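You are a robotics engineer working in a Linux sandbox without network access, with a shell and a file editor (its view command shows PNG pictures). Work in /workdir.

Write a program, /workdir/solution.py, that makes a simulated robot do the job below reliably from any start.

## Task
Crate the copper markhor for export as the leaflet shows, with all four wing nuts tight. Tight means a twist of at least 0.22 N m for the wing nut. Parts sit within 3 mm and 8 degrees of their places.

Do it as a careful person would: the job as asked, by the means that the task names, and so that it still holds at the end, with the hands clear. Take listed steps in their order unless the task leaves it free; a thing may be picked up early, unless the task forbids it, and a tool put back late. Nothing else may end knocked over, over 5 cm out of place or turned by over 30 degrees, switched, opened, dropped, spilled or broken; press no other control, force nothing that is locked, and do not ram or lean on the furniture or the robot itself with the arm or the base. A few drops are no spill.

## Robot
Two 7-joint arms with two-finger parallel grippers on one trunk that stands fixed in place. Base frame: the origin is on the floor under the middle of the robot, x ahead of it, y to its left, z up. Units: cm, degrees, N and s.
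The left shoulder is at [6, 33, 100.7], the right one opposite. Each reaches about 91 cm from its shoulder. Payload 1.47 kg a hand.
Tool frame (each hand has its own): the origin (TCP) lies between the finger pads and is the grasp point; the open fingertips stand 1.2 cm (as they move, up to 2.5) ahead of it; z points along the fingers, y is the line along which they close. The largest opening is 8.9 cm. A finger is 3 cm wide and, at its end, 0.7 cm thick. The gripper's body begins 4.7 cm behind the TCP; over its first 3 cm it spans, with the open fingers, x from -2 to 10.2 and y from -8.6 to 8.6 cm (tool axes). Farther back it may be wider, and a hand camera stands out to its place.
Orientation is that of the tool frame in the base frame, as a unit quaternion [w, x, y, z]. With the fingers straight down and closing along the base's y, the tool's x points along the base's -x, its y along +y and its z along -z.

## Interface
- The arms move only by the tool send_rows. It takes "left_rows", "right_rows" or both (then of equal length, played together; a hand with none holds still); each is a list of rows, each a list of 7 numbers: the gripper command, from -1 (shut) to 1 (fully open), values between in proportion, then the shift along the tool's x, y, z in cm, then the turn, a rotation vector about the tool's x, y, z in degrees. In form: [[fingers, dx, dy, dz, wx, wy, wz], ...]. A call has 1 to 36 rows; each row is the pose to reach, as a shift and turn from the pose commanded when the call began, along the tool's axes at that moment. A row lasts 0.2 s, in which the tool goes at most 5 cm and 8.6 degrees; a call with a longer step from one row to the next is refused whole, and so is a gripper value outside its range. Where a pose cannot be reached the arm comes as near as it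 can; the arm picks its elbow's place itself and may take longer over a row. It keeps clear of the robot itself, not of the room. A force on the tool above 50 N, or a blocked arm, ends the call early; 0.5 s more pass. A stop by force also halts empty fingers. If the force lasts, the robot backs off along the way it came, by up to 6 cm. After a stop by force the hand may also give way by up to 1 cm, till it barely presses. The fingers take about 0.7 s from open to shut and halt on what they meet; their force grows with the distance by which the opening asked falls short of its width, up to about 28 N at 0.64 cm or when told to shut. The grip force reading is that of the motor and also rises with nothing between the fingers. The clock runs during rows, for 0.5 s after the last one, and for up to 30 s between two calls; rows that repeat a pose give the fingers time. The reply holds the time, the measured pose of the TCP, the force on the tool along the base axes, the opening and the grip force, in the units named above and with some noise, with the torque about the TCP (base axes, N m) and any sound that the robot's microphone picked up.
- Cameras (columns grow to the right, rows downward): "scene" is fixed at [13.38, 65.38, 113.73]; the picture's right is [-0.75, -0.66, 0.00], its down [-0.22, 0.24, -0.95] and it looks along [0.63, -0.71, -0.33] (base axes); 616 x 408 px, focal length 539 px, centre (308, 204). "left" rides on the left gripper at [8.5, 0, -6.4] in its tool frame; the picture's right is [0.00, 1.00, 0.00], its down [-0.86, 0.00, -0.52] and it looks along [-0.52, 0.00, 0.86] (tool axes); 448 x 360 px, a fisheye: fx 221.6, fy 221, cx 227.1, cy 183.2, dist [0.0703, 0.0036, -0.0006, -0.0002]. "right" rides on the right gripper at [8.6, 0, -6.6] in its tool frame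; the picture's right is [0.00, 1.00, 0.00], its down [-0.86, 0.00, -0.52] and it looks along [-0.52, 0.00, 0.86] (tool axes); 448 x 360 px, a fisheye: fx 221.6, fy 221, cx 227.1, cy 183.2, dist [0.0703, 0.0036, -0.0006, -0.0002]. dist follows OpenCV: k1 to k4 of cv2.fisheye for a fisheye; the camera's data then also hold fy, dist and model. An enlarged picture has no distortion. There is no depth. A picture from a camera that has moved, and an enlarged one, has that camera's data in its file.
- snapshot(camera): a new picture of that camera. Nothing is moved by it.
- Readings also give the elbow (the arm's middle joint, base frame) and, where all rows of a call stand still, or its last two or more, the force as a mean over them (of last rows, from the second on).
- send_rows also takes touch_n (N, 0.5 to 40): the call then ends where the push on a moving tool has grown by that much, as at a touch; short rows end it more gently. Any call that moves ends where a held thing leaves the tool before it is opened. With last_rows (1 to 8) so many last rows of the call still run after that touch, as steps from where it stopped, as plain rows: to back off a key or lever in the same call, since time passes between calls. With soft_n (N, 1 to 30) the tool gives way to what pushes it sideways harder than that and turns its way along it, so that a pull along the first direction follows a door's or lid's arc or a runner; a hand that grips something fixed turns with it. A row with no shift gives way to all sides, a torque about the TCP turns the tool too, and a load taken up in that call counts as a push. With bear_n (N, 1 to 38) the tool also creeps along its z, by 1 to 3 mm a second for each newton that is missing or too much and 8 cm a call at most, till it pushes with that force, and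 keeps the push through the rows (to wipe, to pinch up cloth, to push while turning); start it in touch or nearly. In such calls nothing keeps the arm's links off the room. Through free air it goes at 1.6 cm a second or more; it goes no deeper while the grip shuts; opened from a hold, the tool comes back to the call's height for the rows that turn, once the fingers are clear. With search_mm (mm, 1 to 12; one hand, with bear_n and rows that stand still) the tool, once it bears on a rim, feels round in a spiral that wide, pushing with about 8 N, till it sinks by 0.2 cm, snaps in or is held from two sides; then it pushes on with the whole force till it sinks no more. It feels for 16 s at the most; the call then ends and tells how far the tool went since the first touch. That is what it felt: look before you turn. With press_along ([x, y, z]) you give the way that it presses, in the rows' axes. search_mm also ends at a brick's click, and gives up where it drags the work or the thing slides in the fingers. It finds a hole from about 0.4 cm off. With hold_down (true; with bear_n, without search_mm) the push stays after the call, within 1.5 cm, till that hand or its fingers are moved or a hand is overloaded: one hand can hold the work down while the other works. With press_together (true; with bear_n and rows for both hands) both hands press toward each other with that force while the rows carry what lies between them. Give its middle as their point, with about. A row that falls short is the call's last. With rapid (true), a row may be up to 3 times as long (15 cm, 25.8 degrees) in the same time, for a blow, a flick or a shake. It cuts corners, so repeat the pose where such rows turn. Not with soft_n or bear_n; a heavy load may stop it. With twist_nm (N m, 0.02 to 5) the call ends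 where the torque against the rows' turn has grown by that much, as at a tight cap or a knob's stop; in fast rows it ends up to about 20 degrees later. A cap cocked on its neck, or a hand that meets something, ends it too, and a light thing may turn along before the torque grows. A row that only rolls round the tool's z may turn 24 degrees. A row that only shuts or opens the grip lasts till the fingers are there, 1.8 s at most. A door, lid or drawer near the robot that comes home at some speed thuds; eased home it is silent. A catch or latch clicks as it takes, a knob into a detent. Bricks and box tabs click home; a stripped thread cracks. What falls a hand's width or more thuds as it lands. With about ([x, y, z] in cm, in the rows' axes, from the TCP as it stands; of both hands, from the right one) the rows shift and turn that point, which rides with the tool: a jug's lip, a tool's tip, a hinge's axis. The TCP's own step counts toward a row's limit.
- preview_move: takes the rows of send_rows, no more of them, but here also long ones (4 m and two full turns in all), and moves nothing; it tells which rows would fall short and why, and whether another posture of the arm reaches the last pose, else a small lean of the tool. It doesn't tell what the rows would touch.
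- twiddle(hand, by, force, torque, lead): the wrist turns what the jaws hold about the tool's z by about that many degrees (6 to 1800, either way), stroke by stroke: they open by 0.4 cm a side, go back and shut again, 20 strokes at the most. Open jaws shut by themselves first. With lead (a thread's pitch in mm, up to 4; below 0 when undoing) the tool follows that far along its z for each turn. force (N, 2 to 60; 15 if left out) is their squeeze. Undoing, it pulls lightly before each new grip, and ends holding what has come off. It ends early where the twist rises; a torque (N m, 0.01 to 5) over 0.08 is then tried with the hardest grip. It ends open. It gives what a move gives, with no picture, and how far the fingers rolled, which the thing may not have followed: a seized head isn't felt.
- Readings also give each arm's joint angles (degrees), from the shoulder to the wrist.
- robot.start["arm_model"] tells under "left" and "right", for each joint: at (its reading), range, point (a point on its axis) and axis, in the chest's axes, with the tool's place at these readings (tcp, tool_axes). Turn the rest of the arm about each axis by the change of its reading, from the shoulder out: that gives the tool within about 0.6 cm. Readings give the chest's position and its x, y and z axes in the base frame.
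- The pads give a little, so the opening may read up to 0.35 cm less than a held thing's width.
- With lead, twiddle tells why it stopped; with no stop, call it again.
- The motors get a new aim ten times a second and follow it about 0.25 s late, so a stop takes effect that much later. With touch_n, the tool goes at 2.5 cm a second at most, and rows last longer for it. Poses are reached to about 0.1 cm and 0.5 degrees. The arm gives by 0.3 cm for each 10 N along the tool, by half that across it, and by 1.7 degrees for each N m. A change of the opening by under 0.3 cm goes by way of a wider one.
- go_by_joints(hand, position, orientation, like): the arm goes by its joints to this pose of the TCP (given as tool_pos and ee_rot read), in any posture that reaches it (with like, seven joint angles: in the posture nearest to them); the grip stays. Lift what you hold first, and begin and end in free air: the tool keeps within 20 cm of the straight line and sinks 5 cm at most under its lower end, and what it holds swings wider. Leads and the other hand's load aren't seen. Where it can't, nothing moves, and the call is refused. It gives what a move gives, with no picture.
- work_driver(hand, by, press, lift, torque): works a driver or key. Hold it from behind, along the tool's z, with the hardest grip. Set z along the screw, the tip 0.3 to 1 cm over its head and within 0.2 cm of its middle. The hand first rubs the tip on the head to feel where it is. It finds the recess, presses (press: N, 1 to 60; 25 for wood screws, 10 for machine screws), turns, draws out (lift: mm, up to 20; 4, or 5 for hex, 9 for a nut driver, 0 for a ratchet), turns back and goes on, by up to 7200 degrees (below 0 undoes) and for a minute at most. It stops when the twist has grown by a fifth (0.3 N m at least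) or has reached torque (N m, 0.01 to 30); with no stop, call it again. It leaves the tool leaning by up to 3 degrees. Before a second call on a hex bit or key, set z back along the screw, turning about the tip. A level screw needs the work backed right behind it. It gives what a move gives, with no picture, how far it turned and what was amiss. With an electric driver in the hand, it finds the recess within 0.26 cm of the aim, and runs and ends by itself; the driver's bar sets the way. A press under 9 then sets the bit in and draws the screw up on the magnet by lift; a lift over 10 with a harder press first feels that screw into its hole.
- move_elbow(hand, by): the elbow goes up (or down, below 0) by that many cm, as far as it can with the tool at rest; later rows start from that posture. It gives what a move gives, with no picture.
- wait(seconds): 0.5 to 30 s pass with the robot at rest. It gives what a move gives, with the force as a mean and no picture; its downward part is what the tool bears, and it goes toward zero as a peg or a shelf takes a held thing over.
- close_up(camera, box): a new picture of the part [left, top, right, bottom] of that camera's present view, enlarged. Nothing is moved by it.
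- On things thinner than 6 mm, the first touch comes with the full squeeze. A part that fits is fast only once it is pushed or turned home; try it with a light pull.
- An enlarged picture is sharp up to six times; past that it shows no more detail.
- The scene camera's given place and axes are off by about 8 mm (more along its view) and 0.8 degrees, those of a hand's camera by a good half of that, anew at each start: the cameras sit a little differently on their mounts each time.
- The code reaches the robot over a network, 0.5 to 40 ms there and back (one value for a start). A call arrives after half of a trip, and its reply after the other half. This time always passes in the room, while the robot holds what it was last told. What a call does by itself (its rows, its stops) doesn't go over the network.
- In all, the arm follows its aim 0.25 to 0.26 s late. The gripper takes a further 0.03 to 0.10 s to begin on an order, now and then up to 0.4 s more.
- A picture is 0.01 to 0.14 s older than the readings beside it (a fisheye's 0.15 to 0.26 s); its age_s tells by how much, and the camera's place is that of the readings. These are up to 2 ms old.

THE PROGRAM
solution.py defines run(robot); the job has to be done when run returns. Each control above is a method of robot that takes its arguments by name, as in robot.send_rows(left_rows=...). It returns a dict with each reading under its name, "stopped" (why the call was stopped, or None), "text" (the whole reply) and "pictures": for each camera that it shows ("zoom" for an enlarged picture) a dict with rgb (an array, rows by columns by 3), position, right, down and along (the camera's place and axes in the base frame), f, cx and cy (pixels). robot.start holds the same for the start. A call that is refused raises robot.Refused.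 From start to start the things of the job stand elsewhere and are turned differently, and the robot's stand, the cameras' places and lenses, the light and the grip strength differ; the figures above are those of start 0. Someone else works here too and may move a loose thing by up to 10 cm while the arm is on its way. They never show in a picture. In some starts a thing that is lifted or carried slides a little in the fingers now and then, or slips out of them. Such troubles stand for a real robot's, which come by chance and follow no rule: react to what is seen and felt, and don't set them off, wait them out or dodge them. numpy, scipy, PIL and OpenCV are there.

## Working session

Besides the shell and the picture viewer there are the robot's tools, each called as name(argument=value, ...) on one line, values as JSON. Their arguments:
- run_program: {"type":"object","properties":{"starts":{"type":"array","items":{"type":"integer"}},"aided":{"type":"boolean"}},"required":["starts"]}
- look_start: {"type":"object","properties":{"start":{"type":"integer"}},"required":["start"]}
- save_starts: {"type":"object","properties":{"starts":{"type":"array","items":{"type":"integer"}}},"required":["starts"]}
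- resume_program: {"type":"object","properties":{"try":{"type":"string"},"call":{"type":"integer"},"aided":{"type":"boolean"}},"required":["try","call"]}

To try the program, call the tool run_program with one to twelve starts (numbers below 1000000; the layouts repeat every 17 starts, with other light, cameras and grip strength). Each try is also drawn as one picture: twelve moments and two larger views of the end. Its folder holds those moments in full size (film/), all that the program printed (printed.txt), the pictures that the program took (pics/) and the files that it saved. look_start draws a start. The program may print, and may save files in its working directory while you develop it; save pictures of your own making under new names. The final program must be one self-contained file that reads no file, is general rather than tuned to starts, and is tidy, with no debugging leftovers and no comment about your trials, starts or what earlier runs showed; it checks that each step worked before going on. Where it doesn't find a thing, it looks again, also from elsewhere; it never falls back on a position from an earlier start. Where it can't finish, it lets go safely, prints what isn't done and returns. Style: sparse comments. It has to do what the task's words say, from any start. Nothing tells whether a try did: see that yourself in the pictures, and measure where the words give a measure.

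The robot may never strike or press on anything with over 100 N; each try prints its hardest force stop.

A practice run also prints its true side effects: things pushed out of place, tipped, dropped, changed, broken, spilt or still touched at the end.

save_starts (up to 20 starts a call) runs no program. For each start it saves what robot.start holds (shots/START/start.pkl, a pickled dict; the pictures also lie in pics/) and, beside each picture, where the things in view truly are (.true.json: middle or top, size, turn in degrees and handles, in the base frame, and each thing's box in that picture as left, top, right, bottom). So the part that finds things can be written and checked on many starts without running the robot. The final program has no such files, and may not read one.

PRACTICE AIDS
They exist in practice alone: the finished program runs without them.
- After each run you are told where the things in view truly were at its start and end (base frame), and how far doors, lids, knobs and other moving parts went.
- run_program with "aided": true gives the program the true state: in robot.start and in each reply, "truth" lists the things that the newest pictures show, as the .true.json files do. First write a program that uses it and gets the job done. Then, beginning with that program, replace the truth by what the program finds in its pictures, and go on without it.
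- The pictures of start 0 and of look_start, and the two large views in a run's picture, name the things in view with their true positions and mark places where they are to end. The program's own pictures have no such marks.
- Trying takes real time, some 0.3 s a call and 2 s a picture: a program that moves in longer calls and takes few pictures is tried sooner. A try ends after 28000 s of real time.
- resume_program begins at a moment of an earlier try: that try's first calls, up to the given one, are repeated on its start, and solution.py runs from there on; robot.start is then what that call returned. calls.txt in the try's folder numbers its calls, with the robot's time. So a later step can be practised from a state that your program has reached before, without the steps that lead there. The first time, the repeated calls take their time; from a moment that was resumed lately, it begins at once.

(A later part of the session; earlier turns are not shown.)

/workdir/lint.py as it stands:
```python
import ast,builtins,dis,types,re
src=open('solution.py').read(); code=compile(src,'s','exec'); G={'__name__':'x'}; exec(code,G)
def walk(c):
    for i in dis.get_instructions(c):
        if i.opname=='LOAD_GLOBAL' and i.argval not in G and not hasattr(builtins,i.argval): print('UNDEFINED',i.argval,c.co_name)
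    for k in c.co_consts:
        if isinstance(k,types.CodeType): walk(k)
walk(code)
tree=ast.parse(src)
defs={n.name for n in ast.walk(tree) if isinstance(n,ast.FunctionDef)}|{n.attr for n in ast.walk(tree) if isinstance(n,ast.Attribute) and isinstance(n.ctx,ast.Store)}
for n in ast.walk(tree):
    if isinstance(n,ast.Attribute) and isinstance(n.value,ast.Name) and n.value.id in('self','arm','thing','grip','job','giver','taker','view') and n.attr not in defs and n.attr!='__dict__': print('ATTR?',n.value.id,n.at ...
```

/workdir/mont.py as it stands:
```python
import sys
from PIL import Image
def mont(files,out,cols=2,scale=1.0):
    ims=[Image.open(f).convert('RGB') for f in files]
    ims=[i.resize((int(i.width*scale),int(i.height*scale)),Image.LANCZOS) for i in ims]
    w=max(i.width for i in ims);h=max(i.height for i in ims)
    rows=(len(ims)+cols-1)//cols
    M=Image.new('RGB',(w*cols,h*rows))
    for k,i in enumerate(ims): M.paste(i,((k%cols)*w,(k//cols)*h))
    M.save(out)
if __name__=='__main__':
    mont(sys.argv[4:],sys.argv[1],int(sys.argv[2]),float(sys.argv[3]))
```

run_program(starts=[0,1,2,4,5])

```text
start 0: the program ran to its end; ended at 1670 s after 1266 calls; force stops 0; side effects: none; picture: runs/026_start0/film.png
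truly, at the start (base frame, cm): foam bed middle [59.7, 5.6, 75.6], turned -99.0 degrees; copper markhor miniature middle [60.2, -9.6, 76.0], turned 9.0 degrees; grooved post middle [55.4, 22.3, 77.7], turned -68.0 degrees; grooved post middle [67.2, 19.1, 77.7], turned -64.0 degrees; grooved post middle [69.4, 13.8, 77.7], turned -74.0 degrees; grooved post middle [57.6, 12.8, 77.7], turned -64.0 degrees; long slat middle [73.5, 25.0, 75.8], turned -90.0 degrees; long slat middle [77.0, 25.0, 75.8], turned -90.0 degrees; long slat middle [80.5, 25.0, 75.8], turned -90.0 degrees; long slat middle [86.1, 18.8, 75.8], turned -73.0 degrees; short slat middle [56.0, 31.5, 75.8], turned -90.0 degrees; short slat middle [59.5, 31.5, 75.8], turned -90.0 degrees; short slat middle [63.0, 31.5, 75.8], turned -90.0 degrees; short slat middle [66.5, 31.5, 75.8], turned -90.0 degrees; crate lid middle [72.8, -35.5, 75.2], turned -99.0 degrees; wing nut middle [61.1, -23.6, 74.9], turned -92.0 degrees
truly, at the end (base frame, cm): foam bed middle [75.5, -4.9, 77.8], turned 91.0 degrees; copper markhor miniature middle [75.4, -5.4, 79.6], turned 1.0 degrees; grooved post middle [69.2, -14.3, 79.9], turned -180.0 degrees; grooved post middle [69.1, 4.5, 79.9], turned -88.0 degrees; grooved post middle [82.1, -14.3, 79.9], turned -89.0 degrees; grooved post middle [81.9, 4.6, 79.9], turned 1.0 degrees; long slat middle [69.1, -4.9, 78.0], turned -90.0 degrees; long slat middle [82.0, -4.9, 79.9], turned -89.0 degrees; long slat middle [79.3, -7.8, 80.2], turned -99.0 degrees; long slat middle [69.1, -4.9, 81.7], turned 90.0 degrees; short slat middle [75.7, -14.3, 78.0], turned 180.0 degrees; short slat middle [75.5, 4.5, 78.0], turned 1.0 degrees; short slat middle [75.7, -14.3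, 81.7], turned 180.0 degrees; short slat middle [75.4, 4.5, 81.7], turned 1.0 degrees; crate lid middle [75.5, -5.0, 84.8], turned -90.0 degrees; wing nut middle [69.2, -14.4, 85.3], turned -163.0 degrees

start 1: the program ran to its end; ended at 555 s after 454 calls; force stops 0; side effects: none; picture: runs/026_start1/film.png
truly, at the start (base frame, cm): foam bed middle [58.2, 3.6, 75.6], turned -89.0 degrees; copper markhor miniature middle [56.1, -9.0, 76.0], turned 2.0 degrees; grooved post middle [57.6, 18.8, 77.7], turned -113.0 degrees; grooved post middle [69.0, 14.6, 77.7], turned -87.0 degrees; grooved post middle [66.4, 19.5, 77.7], turned -51.0 degrees; grooved post middle [58.3, 11.1, 77.7], turned -65.0 degrees; long slat middle [72.3, 28.1, 75.8], turned -82.0 degrees; long slat middle [77.0, 25.0, 75.8], turned -90.0 degrees; long slat middle [80.5, 25.0, 75.8], turned -90.0 degrees; long slat middle [84.0, 25.0, 75.8], turned -90.0 degrees; short slat middle [56.0, 31.5, 75.8], turned -90.0 degrees; short slat middle [59.5, 31.5, 75.8], turned -90.0 degrees; short slat middle [63.0, 31.5, 75.8], turned -90.0 degrees; short slat middle [66.5, 31.5, 75.8], turned -90.0 degrees; crate lid middle [75.1, -32.7, 75.2], turned -114.0 degrees; wing nut middle [55.7, -25.4, 74.9], turned -124.0 degrees
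truly, at the end (base frame, cm): foam bed middle [57.3, -4.9, 77.8], turned -89.0 degrees; copper markhor miniature middle [57.2, -5.4, 79.6], turned 1.0 degrees; grooved post middle [50.8, 4.4, 79.9], turned -86.0 degrees; grooved post middle [64.0, -14.2, 79.9], turned 1.0 degrees; grooved post middle [51.1, -14.5, 79.9], turned -89.0 degrees; grooved post middle [63.6, 4.7, 79.9], turned 1.0 degrees; long slat middle [66.7, 20.9, 74.3], turned -116.0 degrees; long slat middle [50.9, -5.0, 78.0], turned 91.0 degrees; long slat middle [63.7, -4.9, 78.0], turned -89.0 degrees; long slat middle [51.0, -5.1, 81.7], turned 91.0 degrees; short slat middle [57.5, -14.4, 78.0], turned -179.0 degrees; short slat middle [57.3, 4.6, 78.0], turned 1.0 degrees; short slat middle [63.0, 31.5, 75.8], turned -90.0 degrees; short slat middle [66.7, 31.5, 75.8], turned -90.0 degrees; crate lid middle [75.1, -32.7, 75.2], turned -114.0 degrees; wing nut middle [55.7, -25.4, 74.9], turned -124.0 degrees
FAILED min() iterable argument is empty

start 2: the program ran to its end; ended at 1543 s after 1175 calls; force stops 0; side effects: none; picture: runs/026_start2/film.png
truly, at the start (base frame, cm): foam bed middle [57.6, 9.3, 75.6], turned -81.0 degrees; copper markhor miniature middle [57.7, -10.9, 76.0], turned 6.0 degrees; grooved post middle [55.4, 21.6, 77.7], turned -116.0 degrees; grooved post middle [71.6, 10.8, 77.7], turned -86.0 degrees; grooved post middle [69.8, 16.3, 77.7], turned -67.0 degrees; grooved post middle [63.6, 19.0, 77.7], turned -121.0 degrees; long slat middle [73.5, 25.0, 75.8], turned -90.0 degrees; long slat middle [77.0, 25.0, 75.8], turned -90.0 degrees; long slat middle [80.5, 25.0, 75.8], turned -90.0 degrees; long slat middle [84.0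, 25.0, 75.8], turned -90.0 degrees; short slat middle [56.0, 31.5, 75.8], turned -90.0 degrees; short slat middle [59.5, 31.5, 75.8], turned -90.0 degrees; short slat middle [63.0, 31.5, 75.8], turned -90.0 degrees; short slat middle [66.5, 31.5, 75.8], turned -90.0 degrees; crate lid middle [77.3, -30.7, 75.2], turned -71.0 degrees; wing nut middle [59.8, -22.5, 74.9], turned -85.0 degrees
truly, at the end (base frame, cm): foam bed middle [75.4, -5.0, 78.2], turned -91.0 degrees; copper markhor miniature middle [75.3, -5.5, 79.9], turned 0.0 degrees; grooved post middle [68.9, -14.4, 79.9], turned 179.0 degrees; grooved post middle [82.0, 4.3, 80.5], turned -90.0 degrees; grooved post middle [81.7, -14.6, 79.9], turned -91.0 degrees; grooved post middle [69.2, 4.5, 80.5], turned -91.0 degrees; long slat middle [69.0, -4.9, 78.4], turned -91.0 degrees; long slat middle [71.5, -3.6, 74.3], turned -74.0 degrees; long slat middle [69.0, -5.0, 82.0], turned 89.0 degrees; long slat middle [81.9, -5.0, 78.4], turned -91.0 degrees; short slat middle [75.3, -14.4, 78.1], turned 179.0 degrees; short slat middle [75.6, 4.4, 78.6], turned -1.0 degrees; short slat middle [75.3, -14.6, 81.7], turned 179.0 degrees; short slat middle [75.5, 4.3, 82.3], turned -1.0 degrees; crate lid middle [75.4, -5.2, 85.1], turned 89.0 degrees; wing nut middle [69.0, -14.5, 85.3], turned 87.0 degrees

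start 4: the program ran to its end; ended at 662 s after 544 calls; force stops 0; side effects: cr pallet on the floor; cr bed on the floor; cr markhor on the floor; cr post0 on the floor; cr post1 on the floor; cr post2 on the floor; picture: runs/026_start4/film.png
truly, at the start (base frame, cm): foam bed middle [56.7, 8.8, 75.6], turned -85.0 degrees; copper markhor miniature middle [55.9, -10.6, 76.0], turned -1.0 degrees; grooved post middle [56.3, 19.8, 77.7], turned -80.0 degrees; grooved post middle [63.1, 22.5, 77.7], turned -107.0 degrees; grooved post middle [70.0, 11.5, 77.7], turned -121.0 degrees; grooved post middle [65.3, 17.0, 77.7], turned -82.0 degrees; long slat middle [71.3, 27.9, 75.8], turned -77.0 degrees; long slat middle [90.6, 12.7, 75.8], turned -114.0 degrees; long slat middle [77.5, 27.2, 75.8], turned -85.0 degrees; long slat middle [84.1, 23.9, 75.8], turned -90.0 degrees; short slat middle [56.0, 31.5, 75.8], turned -90.0 degrees; short slat middle [59.5, 31.5, 75.8], turned -90.0 degrees; short slat middle [63.0, 31.5, 75.8], turned -90.0 degrees; short slat middle [66.5, 31.5, 75.8], turned -90.0 degrees; crate lid middle [74.0, -33.8, 75.2], turned -95.0 degrees; wing nut middle [57.0, -26.5, 74.9], turned -93.0 degrees
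truly, at the end (base frame, cm): foam bed middle [35.1, 12.8, 3.8], turned -111.0 degrees; copper markhor miniature middle [35.1, 11.1, 2.0], turned -169.0 degrees; grooved post middle [42.4, 30.8, 1.3], turned 75.0 degrees; grooved post middle [37.9, 0.2, 4.5], turned -17.0 degrees; grooved post middle [21.5, 26.7, 6.3], turned -65.0 degrees; grooved post middle [29.7, 9.9, 8.4], turned -140.0 degrees; long slat middle [41.1, 8.9, 2.2], turned -110.0 degrees; long slat middle [30.2, 13.4, 2.5], turned 119.0 degrees; long slat middle [42.3, 6.7, 0.3], turned 51.0 degrees; long slat middle [18.6, 15.5, 4.7], turned -125.0 degrees; short slat middle [28.1, -0.3, 2.8], turned 0.0 degrees; short slat middle [19.2, -11.5, 4.9], turned -70.0 degrees; short slat middle [-103.2, 142.4, 0.3], turned -11.0 degrees; crate lid middle [56.7, -4.9, 87.9], turned -89.0 degrees; wing nut middle [57.0, -26.5, 74.9], turned -93.0 degrees; wing nut middle [61.9, -28.4, 74.9], turned -108.0 degrees
FAILED the crate is not where it was

start 5: the program ran to its end; ended at 1780 s after 1146 calls; force stops 0; side effects: none; picture: runs/026_start5/film.png
truly, at the start (base frame, cm): foam bed middle [57.2, 6.2, 75.6], turned -102.0 degrees; copper markhor miniature middle [57.0, -11.3, 76.0], turned 11.0 degrees; grooved post middle [55.2, 21.8, 77.7], turned -93.0 degrees; grooved post middle [63.1, 19.2, 77.7], turned -105.0 degrees; grooved post middle [54.9, 17.4, 77.7], turned -103.0 degrees; grooved post middle [72.9, 10.2, 77.7], turned -95.0 degrees; long slat middle [71.8, 22.0, 75.8], turned -111.0 degrees; long slat middle [77.0, 25.0, 75.8], turned -90.0 degrees; long slat middle [80.5, 25.0, 75.8], turned -90.0 degrees; long slat middle [84.0, 25.0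, 75.8], turned -90.0 degrees; short slat middle [56.0, 31.5, 75.8], turned -90.0 degrees; short slat middle [59.5, 31.5, 75.8], turned -90.0 degrees; short slat middle [63.0, 31.5, 75.8], turned -90.0 degrees; short slat middle [66.5, 31.5, 75.8], turned -90.0 degrees; crate lid middle [76.1, -31.5, 75.2], turned -84.0 degrees; wing nut middle [63.5, -26.0, 74.9], turned -71.0 degrees
truly, at the end (base frame, cm): foam bed middle [50.8, 1.0, 77.8], turned -104.0 degrees; grooved post middle [42.4, -6.7, 79.9], turned 166.0 degrees; grooved post middle [46.8, 11.6, 79.9], turned -102.0 degrees; grooved post middle [54.9, -9.6, 79.9], turned -11.0 degrees; grooved post middle [59.2, 8.8, 79.9], turned -103.0 degrees; long slat middle [44.6, 2.4, 78.0], turned -103.0 degrees; long slat middle [57.0, -0.4, 78.0], turned -104.0 degrees; long slat middle [44.6, 2.4, 81.7], turned 77.0 degrees; long slat middle [55.0, 0.0, 80.7], turned -103.0 degrees; short slat middle [48.6, -8.1, 78.0], turned 166.0 degrees; short slat middle [53.0, 10.2, 78.0], turned -13.0 degrees; short slat middle [53.1, 10.2, 81.7], turned -13.0 degrees; crate lid middle [50.8, 1.0, 85.1], turned 76.0 degrees; wing nut middle [47.6, 7.7, 85.4], turned 167.0 degrees; wing nut middle [44.0, -3.3, 85.4], turned -96.0 degrees; wing nut middle [54.4, -13.6, 74.9], turned -12.0 degrees
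FAILED the right arm did not get where it was sent
```

```bash
cd /workdir; ls; wc -l src/*.py; cat build.sh rep.sh; ls runs | tail -20
```

```text
__pycache__
build.sh
dev0.py
dv.py
lint.py
m_base.py
m_cal.py
m_carve.py
m_limbs.py
m_mark.py
m_parts.py
mont.py
pics
rep.sh
runs
shots
solution.py
src
start0
t_find.py
t_lid.py
t_nut.py
t_reach.py
t_z.py
tmp
tx.py
vis0.py
  178 src/a_geom.py
   83 src/b_parts.py
  149 src/c_vision.py
   89 src/d_find.py
  235 src/e_arm.py
  214 src/f_bench.py
  149 src/g_hands.py
  270 src/h_job.py
   16 src/x_survey.py
   52 src/z_dev.py
 1435 total
#!/bin/bash
# dev build: ./build.sh 'python body of run'
cd /workdir
cat src/[a-h]_*.py src/z_dev.py > solution.py
echo "def run(robot):" >> solution.py
echo "$1" | sed 's/^/    /' >> solution.py
python3 lint.py
#!/bin/bash
# notes of a run (default the newest), montage of its overlays
cd /workdir; d=$(ls -d runs/${1}* | tail -1); echo $d; grep -v "^[0-9]* found" $d/notes.txt | grep -E "${G:-.}" | tail -${T:-1000} | cut -c1-${W:-130}
ls $d/show/*.jpg >/dev/null 2>&1 && python3 mont.py tmp/a.png ${C:-4} ${S:-0.8} $(ls $d/show/*${F}*.jpg | tail -${N:-12})
020_start3
020_start6
021_start1
021_start6
022_start6
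023_start3
023_start6
024_start1
024_start6
025_start0
025_start1
025_start2
025_start4
025_start5
025_start6
026_start0
026_start1
026_start2
026_start4
026_start5
```

```bash
cd /workdir; cat src/a_geom.py src/b_parts.py src/c_vision.py
```

```text
"""Crates the markhor: foam bed, markhor, posts, two tiers of slats, lid, wing nuts.

Lengths are in cm, angles in degrees; poses are 4x4 matrices in the base frame.
"""
import copy
import itertools

import cv2
import numpy as np
from scipy.ndimage import maximum_filter1d
from scipy.spatial import cKDTree
from scipy.spatial.transform import Rotation


class Trouble(Exception):
    """A step did not work."""


# ---------------------------------------------------------------- geometry

def pose(at=(0, 0, 0), turn=(0, 0, 0)):
    T = np.eye(4)
    T[:3, :3] = Rotation.from_rotvec(np.radians(turn)).as_matrix()
    T[:3, 3] = at
    return T


def flat(x=0, y=0, z=0, yaw=0):
    return pose((x, y, z), (0, 0, yaw))


def pointing(azimuth, tilt=0, lean=0):
    """Fingers down, camera toward the azimuth; tilted toward the camera and leant along the jaws."""
    return flat(yaw=azimuth) @ pose(turn=(0, -tilt, 0)) @ pose(turn=(180 + lean, 0, 0))


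def inverse(T):
    return np.linalg.inv(T)


def apply(T, points):
    return np.asarray(points, float) @ T[:3, :3].T + T[:3, 3]


def moved(T, by):
    return pose(by) @ T


def lifted(T, dz):
    return moved(T, (0, 0, dz))


def turn_of(T):
    return np.degrees(Rotation.from_matrix(T[:3, :3]).as_rotvec())


def yaw_of(T):
    return np.degrees(np.arctan2(T[1, 0], T[0, 0]))


def tilt_of(T):
    return np.degrees(np.arccos(np.clip(T[2, 2], -1, 1)))


def wrap(angle, period=360):
    return (angle + period / 2) % period - period / 2


def sine(angle):
    return np.sin(np.radians(angle))


def norm(v):
    return np.linalg.norm(v, axis=-1)


def unit(v):
    return v / np.maximum(norm(v), 1e-12)[..., None]


def apart(A, B):
    return norm(A[:3, 3] - B[:3, 3])


def as_boxes(rows):
    return np.sort(np.array(rows, float).reshape(-1, 3, 2), axis=2)


def corners_of(boxes):
    return np.array([corner for box in boxes for corner in itertools.product(*box)])


def depth_in(points, boxes):
    """How deep each point lies in the boxes; negative outside."""
    if not len(boxes):
        return np.full(len(points), -99.0)
    out = np.maximum(boxes[None, :, :, 0] - points[:, None], points[:, None] - boxes[None, :, :, 1])
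    return -(norm(np.maximum(out, 0)) + np.minimum(out.max(2), 0)).min(1)


def hidden(points, eye, boxes):
    if not len(boxes):
        return np.zeros(len(points), bool)
    way = eye - points
    way = np.where(abs(way) < 1e-9, 1e-9, way)[:, None]
    a = (boxes[None, :, :, 0] - points[:, None]) / way
    b = (boxes[None, :, :, 1] - points[:, None]) / way
    enter, leave = np.minimum(a, b).max(2), np.maximum(a, b).min(2)
    return ((leave > enter) & (leave > 0) & (enter < 1)).any(1)


def along(a, b, step):
    a, b = np.array(a, float), np.array(b, float)
    n = max(1, int(norm(b[:3] - a[:3]) / step))
    return a + (b - a) * ((np.arange(n) + 0.5) / n)[:, None]


class Shape:
    """A part as boxes, level rings (x, y, z, radius), lines and round limbs (two such rings)."""

    def __init__(self, boxes=(), rings=(), lines=(), limbs=(), cover=(), step=0.3, period=180, height=0, tint=None):
        """It looks the same when turned by the period and, if it has a height, when upside down."""
        self.period, self.tint = period, tint
        flips = [np.eye(4)] + [pose((0, 0, height), (180, 0, 0))] * bool(height)
        self.turns = [flip @ flat(yaw=yaw) for flip in flips for yaw in range(0, 360, period)]
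        self.boxes = as_boxes(list(boxes) + list(cover))
        rows = [row for box in as_boxes(boxes) for row in self.box_edges(box, step)]
        for x, y, z, r in rings:
            for a in np.linspace(0, 2 * np.pi, 16, endpoint=False):
                rows.append([x + r * np.cos(a), y + r * np.sin(a), z, -np.sin(a), np.cos(a), 0, 0, 0, 0.02])
        for a, b in lines:
            rows += [[*p, *unit(np.subtract(b, a)), 0, 0, 0.02] for p in along(a, b, step)]
        self.edges = np.array(rows).reshape(-1, 9)
        self.balls = np.array([[*p, *unit(np.subtract(b, a)[:3]), k] for k, (a, b) in enumerate(limbs)
                               for p in along(a, b, step)]).reshape(-1, 8)
        self.finish()

    def finish(self):
        self.hull = np.r_[np.c_[self.edges[::2, :3], np.zeros(len(self.edges[::2]))], self.balls[:, :4]]
        body = np.r_[self.edges[:, :3], self.balls[:, :3]]
        self.bounds = np.array([body.min(0), body.max(0)])
        self.corners = corners_of([self.bounds.T])

    def joined(self, other, T, seen=True):
        """With another shape added, at a pose that is square to the axes; unless seen it only hides."""
        whole = copy.copy(self)
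        corners = apply(T, other.boxes.transpose(0, 2, 1)).transpose(0, 2, 1)
        whole.boxes = np.r_[self.boxes, np.sort(corners, axis=2)]
        if seen:
            edges = other.edges.reshape(-1, 3, 3) @ T[:3, :3].T
            edges[:, 0] += T[:3, 3]
            whole.edges = np.r_[self.edges, edges.reshape(-1, 9)]
        whole.finish()
        return whole

    def box_edges(self, box, step):
        axes = np.eye(3)
        for i, j, k in (0, 1, 2), (1, 2, 0), (2, 0, 1):
            for sj, sk in itertools.product((0, 1), repeat=2):
                base = axes[j] * box[j, sj] + axes[k] * box[k, sk]
                points = along(base + axes[i] * box[i, 0], base + axes[i] * box[i, 1], step)
                u, v = 0.02 * axes[j] * (2 * sj - 1), 0.02 * axes[k] * (2 * sk - 1)
                sharp = np.all([depth_in(points + d, self.boxes) < 0 for d in (u - v, v - u, u + v)], 0)
                yield from ([*p, *axes[i], *(u + v)] for p in points[sharp])

    def outline(self, eye):
        """Points and directions of the edges seen from the eye."""
        edges = self.edges[~hidden(self.edges[:, :3] + self.edges[:, 6:], eye, self.boxes), :6]
        if len(self.balls):
            centre, radius, axis, limb = np.split(self.balls, [3, 4, 7], axis=1)
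            side = radius * unit(np.cross(eye - centre, axis))
            rim, axis, limb = np.r_[centre + side, centre - side], np.r_[axis, -axis], np.r_[limb, limb]
            off = norm(np.cross(centre[None] - rim[:, None], unit(eye - rim)[:, None]))
            covered = ((off < radius.T - 0.02) & (limb != limb[:len(centre)].T)).any(1)
            edges = np.r_[edges, np.c_[rim, axis][~covered & ~hidden(rim, eye, self.boxes)]]
        return edges[:, :3], edges[:, 3:]


# ---------------------------------------------------------------- the kit

ROD_X, ROD_Y, ROD_TOP = 6.35, 9.34, 11.73
FLOOR, RIM, TIER = 2.2, 2.8, 3.7
LID_SEAT, LID_THICK = FLOOR + 2 * TIER, 0.9
SIGNS = (-1, 1)
CORNERS = [(i * ROD_X, j * ROD_Y) for i in SIGNS for j in SIGNS]


def copper(rgb):
    red = (rgb[..., 0] - rgb[..., 1]) / (rgb[..., 0] + rgb[..., 1] + 20)
    return np.clip(np.maximum((red - 0.02) / 0.18, (rgb[..., 0] + rgb[..., 2] - 370) / 40), 0, 1)


def slat_shape(half):
    tabs = [[i * half, i * (half - 1.54), -0.29, 0.29, 0, TIER] for i in SIGNS]
    return Shape([[-half, half, -0.29, 0.29, 0.52, TIER - 0.52], *tabs], height=TIER)


def pallet_shape():
    a, b, wall = 8.19, 11.17, 0.47
    rim = [box for i in SIGNS for box in ([i * a, i * (a - wall), -b, b, FLOOR, RIM],
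                                          [-a, a, i * b, i * (b - wall), FLOOR, RIM])]
    return Shape(rim, rings=[(x, y, ROD_TOP, 0.19) for x, y in CORNERS],
                 limbs=[((x, y, 3, 0.29), (x, y, ROD_TOP - 0.3, 0.29)) for x, y in CORNERS],
                 cover=[[-a, a, -b, b, 0, FLOOR]], step=0.5)


def markhor_shape():
    chains = [
        [(-2.41, 2.38, 0, 1.26), (-0.45, 2.65, -0.12, 1.13), (0.92, 2.45, -0.11, 1.32)],
        [(1.56, 1.32, 0.09, 0.75), (2.04, 0.33, 0, 0.64), (2.32, -0.59, -0.06, 0.65)],
        [(2.29, -0.78, -0.08, 0.78), (2.97, -0.72, -0.22, 0.59), (3.88, -0.47, -0.2, 0.31)],
        [(2.41, 3.21, -0.19, 0.39), (2.8, 2.16, -0.25, 0.45), (3.0, 1.17, -0.23, 0.54), (3.09, 0.19, -0.2, 0.52)],
        [(2.0, 2.7, -0.1, 0.6), (2.3, 1.5, -0.1, 0.7), (2.6, 0.3, -0.1, 0.6)],
        [(-2.59, 3.0, -0.04, 0.69), (-2.93, 2.11, -0.04, 0.73)],
        [(-3.39, 1.79, 0.09, 0.31), (-4.14, 1.1, 0.11, 0.1)],
        [(1.25, 3.61, 0.58, 0.46), (1.04, 5.43, 0.57, 0.23), (0.78, 6.72, 0.56, 0.19), (0.99, 7.44, 0.52, 0.21)],
        [(1.6, 3.61, -0.89, 0.43), (2.17, 5.44, -1.08, 0.23), (2.16, 6.85, -1.12, 0.19), (2.34, 7.45, -1.05, 0.2)],
        [(-2.03, 3.47, 0.69, 0.67), (-1.92, 4.17, 0.72, 0.47), (-2.67, 5.36, 0.75, 0.22), (-2.16, 7.45, 0.68, 0.19)],
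        [(-2.42, 3.31, -0.72, 0.57), (-2.49, 4.21, -0.74, 0.43), (-3.49, 5.25, -0.74, 0.23), (-3.0, 7.39, -0.85, 0.2)],
        [(2.16, -1.67, 0.16, 0.24), (1.71, -4.13, 1.15, 0.24), (1.0, -7.03, 2.72, 0.05)],
        [(2.2, -1.61, -0.34, 0.25), (1.57, -4.05, -1.18, 0.22), (0.8, -7.15, -2.51, 0.07)]]
    return Shape(limbs=[pair for chain in chains for pair in zip(chain, chain[1:])],
                 step=0.25, period=360, tint=copper)


def nut_shape():
    wings = [((i * a, j * 0.13, za), (i * b, j * 0.13, zb)) for i in SIGNS for j in SIGNS
             for a, za, b, zb in ((0.75, 0.95, 1.2, 1.7), (1.15, 1.76, 1.6, 1.76))]
    return Shape(rings=[(0, 0, 0.86, 0.62), (0, 0, 0.86, 0.4)], lines=wings, step=0.1,
                 cover=[[-0.45, 0.45, -0.45, 0.45, 0, 0.8], *[[i * 0.9, i * 1.6, -0.1, 0.1, 0.7, 1.2] for i in SIGNS]])


SHAPES = {
    "pallet": pallet_shape(),
    "foam": Shape([[-5.37, 5.37, -2.78, 2.78, 0, 1.95],
                   *[[i * 5.37, i * 4.73, -2.78, 2.78, 0, 3.26] for i in SIGNS]]),
    "markhor": markhor_shape(),
    "post": Shape([[-0.68, 0.68, -0.68, 0.68, 0, 7.4],
                   *[[i * 0.38, i * 1.28, j * 0.38, j * 1.28, 0, 7.4] for i in SIGNS for j in SIGNS]],
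                  rings=[(0, 0, 7.4, 0.36), (0, 0, -0.03, 0.36)], step=0.25, period=90, height=7.4),
    "long slat": slat_shape(8.6),
    "short slat": slat_shape(5.6),
    "lid": Shape([[-10.66, 10.66, -7.67, 7.67, 0, LID_THICK], [-5.3, 5.3, -1.36, 1.36, 0, 2.4]],
                 rings=[(y, x, LID_THICK, 0.37) for x, y in CORNERS], step=0.5),
    "wing nut": nut_shape(),
}


class Thing:
    def __init__(self, kind, T):
        self.kind, self.pose = kind, T

    @property
    def shape(self):
        return SHAPES[self.kind]

    @property
    def middle(self):
        return apply(self.pose, self.shape.bounds.mean(0))


# ---------------------------------------------------------------- pictures

class View:
    """One picture. The camera's mounting error is kept apart, as it is learnt later."""

    def __init__(self, picture, camera, screens):
        self.camera, self.screens = camera, screens
        self.image = cv2.GaussianBlur(picture["rgb"].astype(np.float32), (0, 0), 0.8)
        self.given = camera_pose(picture)
        self.focal = np.array([picture["f"], picture.get("fy", picture["f"])])
        self.centre = np.array([picture["cx"], picture["cy"]]) - 0.5
        self.dist = picture.get("dist")

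    @property
    def pose(self):
        return self.given @ self.camera.error

    @property
    def eye(self):
        return self.pose[:3, 3]

    def pixels(self, points, place=None):
        C = apply(inverse(self.pose if place is None else place), points)
        if self.dist is None:
            return C[..., :2] / np.maximum(C[..., 2:], 1e-3) * self.focal + self.centre
        angle = np.arctan2(norm(C[..., :2]), C[..., 2])
        bent = angle * np.polyval([*self.dist[::-1], 1], angle ** 2)
        return unit(C[..., :2]) * bent[..., None] * self.focal + self.centre

    def shows(self, points, screens=(), border=4):
        uv = self.pixels(points)
        seen = ((uv > border) & (uv < np.array(self.image.shape[1::-1]) - 1 - border)).all(1)
        for boxes, T in [*self.screens, *screens]:
            back = inverse(T)
            seen[seen] = ~hidden(apply(back, points[seen]), apply(back, self.eye), boxes)
        return seen

    def sample(self, uv):
        uv = uv.astype(np.float32)
        rgb = cv2.remap(self.image, uv[..., 0], uv[..., 1], cv2.INTER_LINEAR, borderMode=cv2.BORDER_REPLICATE)
        return rgb * self.camera.gain

    def match(self, shape, T, reach, screens):
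        """Pairs the visible outline with the nearest clear colour steps across it."""
        local, ways = shape.outline(apply(inverse(T), self.eye))
        points = apply(T, local)
        uv = self.pixels(points)
        ways = (self.pixels(apply(T, local + 0.01 * ways)) - uv) / 0.01
        scale = self.focal[0] / norm(points - self.eye)
        keep = self.shows(points, screens) & (norm(ways) > 0.3 * scale)
        if keep.sum() < 3:
            return None
        local, uv, ways, scale = local[keep], uv[keep], unit(ways[keep]), scale[keep]
        normal = ways[:, ::-1] * [-1, 1]
        span = max(reach * np.median(scale), 2)
        steps = np.arange(-int(span) - 3, int(span) + 4)
        across = uv[:, None] + steps[:, None] * normal[:, None]
        profile = sum(self.sample(across + k * ways[:, None]) for k in (-2, 0, 2)) / 3
        if shape.tint:
            profile = 100 * shape.tint(profile)
            slope = np.maximum(profile[:, 2:] - profile[:, :-2], 0) / 2
        else:
            slope = norm(profile[:, 2:] - profile[:, :-2]) / 2
        a, b, c = slope[:, :-2], slope[:, 1:-1], slope[:, 2:]
        offset = steps[2:-2] + 0.5 * (a - c) / np.minimum(a - 2 * b + c, -1e-6)
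        peak = np.where((b >= a) & (b > c) & (abs(offset) < span), b, 0)
        expected = 0
        if reach > 0.2:
            expected, span = best_shift(b / (b + 12), uv, normal, span)[:, None], max(span / 4, 2)
        peak *= abs(offset - expected) < span
        best = np.arange(len(uv)), np.argmax(np.sqrt(peak) * np.exp(-((offset - expected) / span) ** 2), 1)
        weight = np.where(peak[best] > 2, np.minimum(peak[best] / 10, 1), 0)
        return local, uv + normal * np.where(weight > 0, offset[best], 0)[:, None], normal, scale, weight


def best_shift(strength, uv, normal, span):
    """The slide, turn and growth in the picture that lays most of the outline on edges, as offsets across it."""
    arm = uv - uv.mean(0)
    arm /= norm(arm).max()
    modes = np.c_[normal, (arm[:, ::-1] * [-1, 1] * normal).sum(1), (arm * normal).sum(1)]
    slides, turns = np.linspace(-span, span, 2 * min(int(span), 9) + 1), np.linspace(-0.6, 0.6, 7) * span
    motions = np.stack(np.meshgrid(slides, slides, turns, turns), -1).reshape(-1, 4).astype(np.float32)
    strength = cv2.blur(strength, (int(span / 8) | 1, 1))
    middle = strength.shape[1] // 2
    some = np.arange(0, len(uv), len(uv) // 150 + 1)
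    index = np.clip((motions @ modes[some].T.astype(np.float32) + (middle + 0.5)).astype(np.int32), 0, 2 * middle)
    votes = strength[some, index].mean(1) * (1 - 0.05 * (norm(motions) / span) ** 2)
    return modes @ motions[votes.argmax()]


def camera_pose(picture):
    U, _, V = np.linalg.svd(np.array([picture[k] for k in ("right", "down", "along")], float).T)
    T = pose(picture["position"])
    T[:3, :3] = U @ V
    return T


def fit(shape, T, views, slack, reach=0.5, screens=(), mount=(0,) * 6):
    """Lays the shape's edges on the pictures, from T on, within the slack (its own axes).

    Gives the pose and the share of the outline that was found. With mount, the slack of the
    camera's place, the camera's error is put right as well.
    """
    slack = np.r_[slack, mount].astype(float)
    free = np.flatnonzero(slack > 0.01)
    x = np.zeros(12)
    camera = views[0].camera
    error = camera.error
    for span in [reach, *(r for r in (0.6, 0.3) if r < reach), 0.16, 0.12, 0.1]:
        pairs = [(v, v.match(shape, T @ pose(x[:3], x[3:6]), span, screens)) for v in views]
        pairs = [(v, m) for v, m in pairs if m]
        weight = np.concatenate([m[4] for _, m in pairs] + [[]])
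        if np.count_nonzero(weight) < 10:
            camera.error = error
            return T, 0.0

        def misses(x):
            camera.error = error @ pose(x[6:9], x[9:])
            now = T @ pose(x[:3], x[3:6])
            return np.concatenate([((v.pixels(apply(now, local)) - uv) * normal).sum(1) / scale
                                   for v, (local, uv, normal, scale, _) in pairs])

        start = misses(x)
        J = np.stack([(misses(x + 1e-3 * np.eye(12)[i]) - start) / 1e-3 for i in free], 1)
        step = np.zeros(len(free))
        for k in range(12):
            miss = start + J @ step
            spread = max(2.2 * np.median(abs(miss[weight > 0])), 0.025, 2 * span * 0.6 ** k)
            w = weight / (1 + (miss / spread) ** 2) ** 2 / 0.1 ** 2
            step = -np.linalg.solve(J.T @ (J * w[:, None]) + np.diag(slack[free] ** -2),
                                    J.T @ (w * start) + x[free] / slack[free] ** 2)
        x[free] += step
        miss = misses(x)
    close = np.maximum(0.07, 0.7 / np.concatenate([m[3] for _, m in pairs]))
    return T @ pose(x[:3], x[3:6]), np.mean((abs(miss) < close) & (weight > 0))


def refit(shape, T, views, slack, enough, screens=(), tries=12):
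    """Fits from T, and while too little is found from poses around it; gives the best."""
    best, dice = fit(shape, T, views, slack, 0.6, screens), np.random.default_rng(0)
    for k in range(tries):
        if best[1] > enough:
            break
        jolt = dice.normal(0, slack) * min(k / 2, 2)
        start, _ = fit(shape, T @ pose(jolt[:3], jolt[3:]), views, 2 * np.array(slack), 1.3, screens)
        best = max(best, fit(shape, start, views, slack, 0.4, screens), key=lambda found: found[1])
    return best
```

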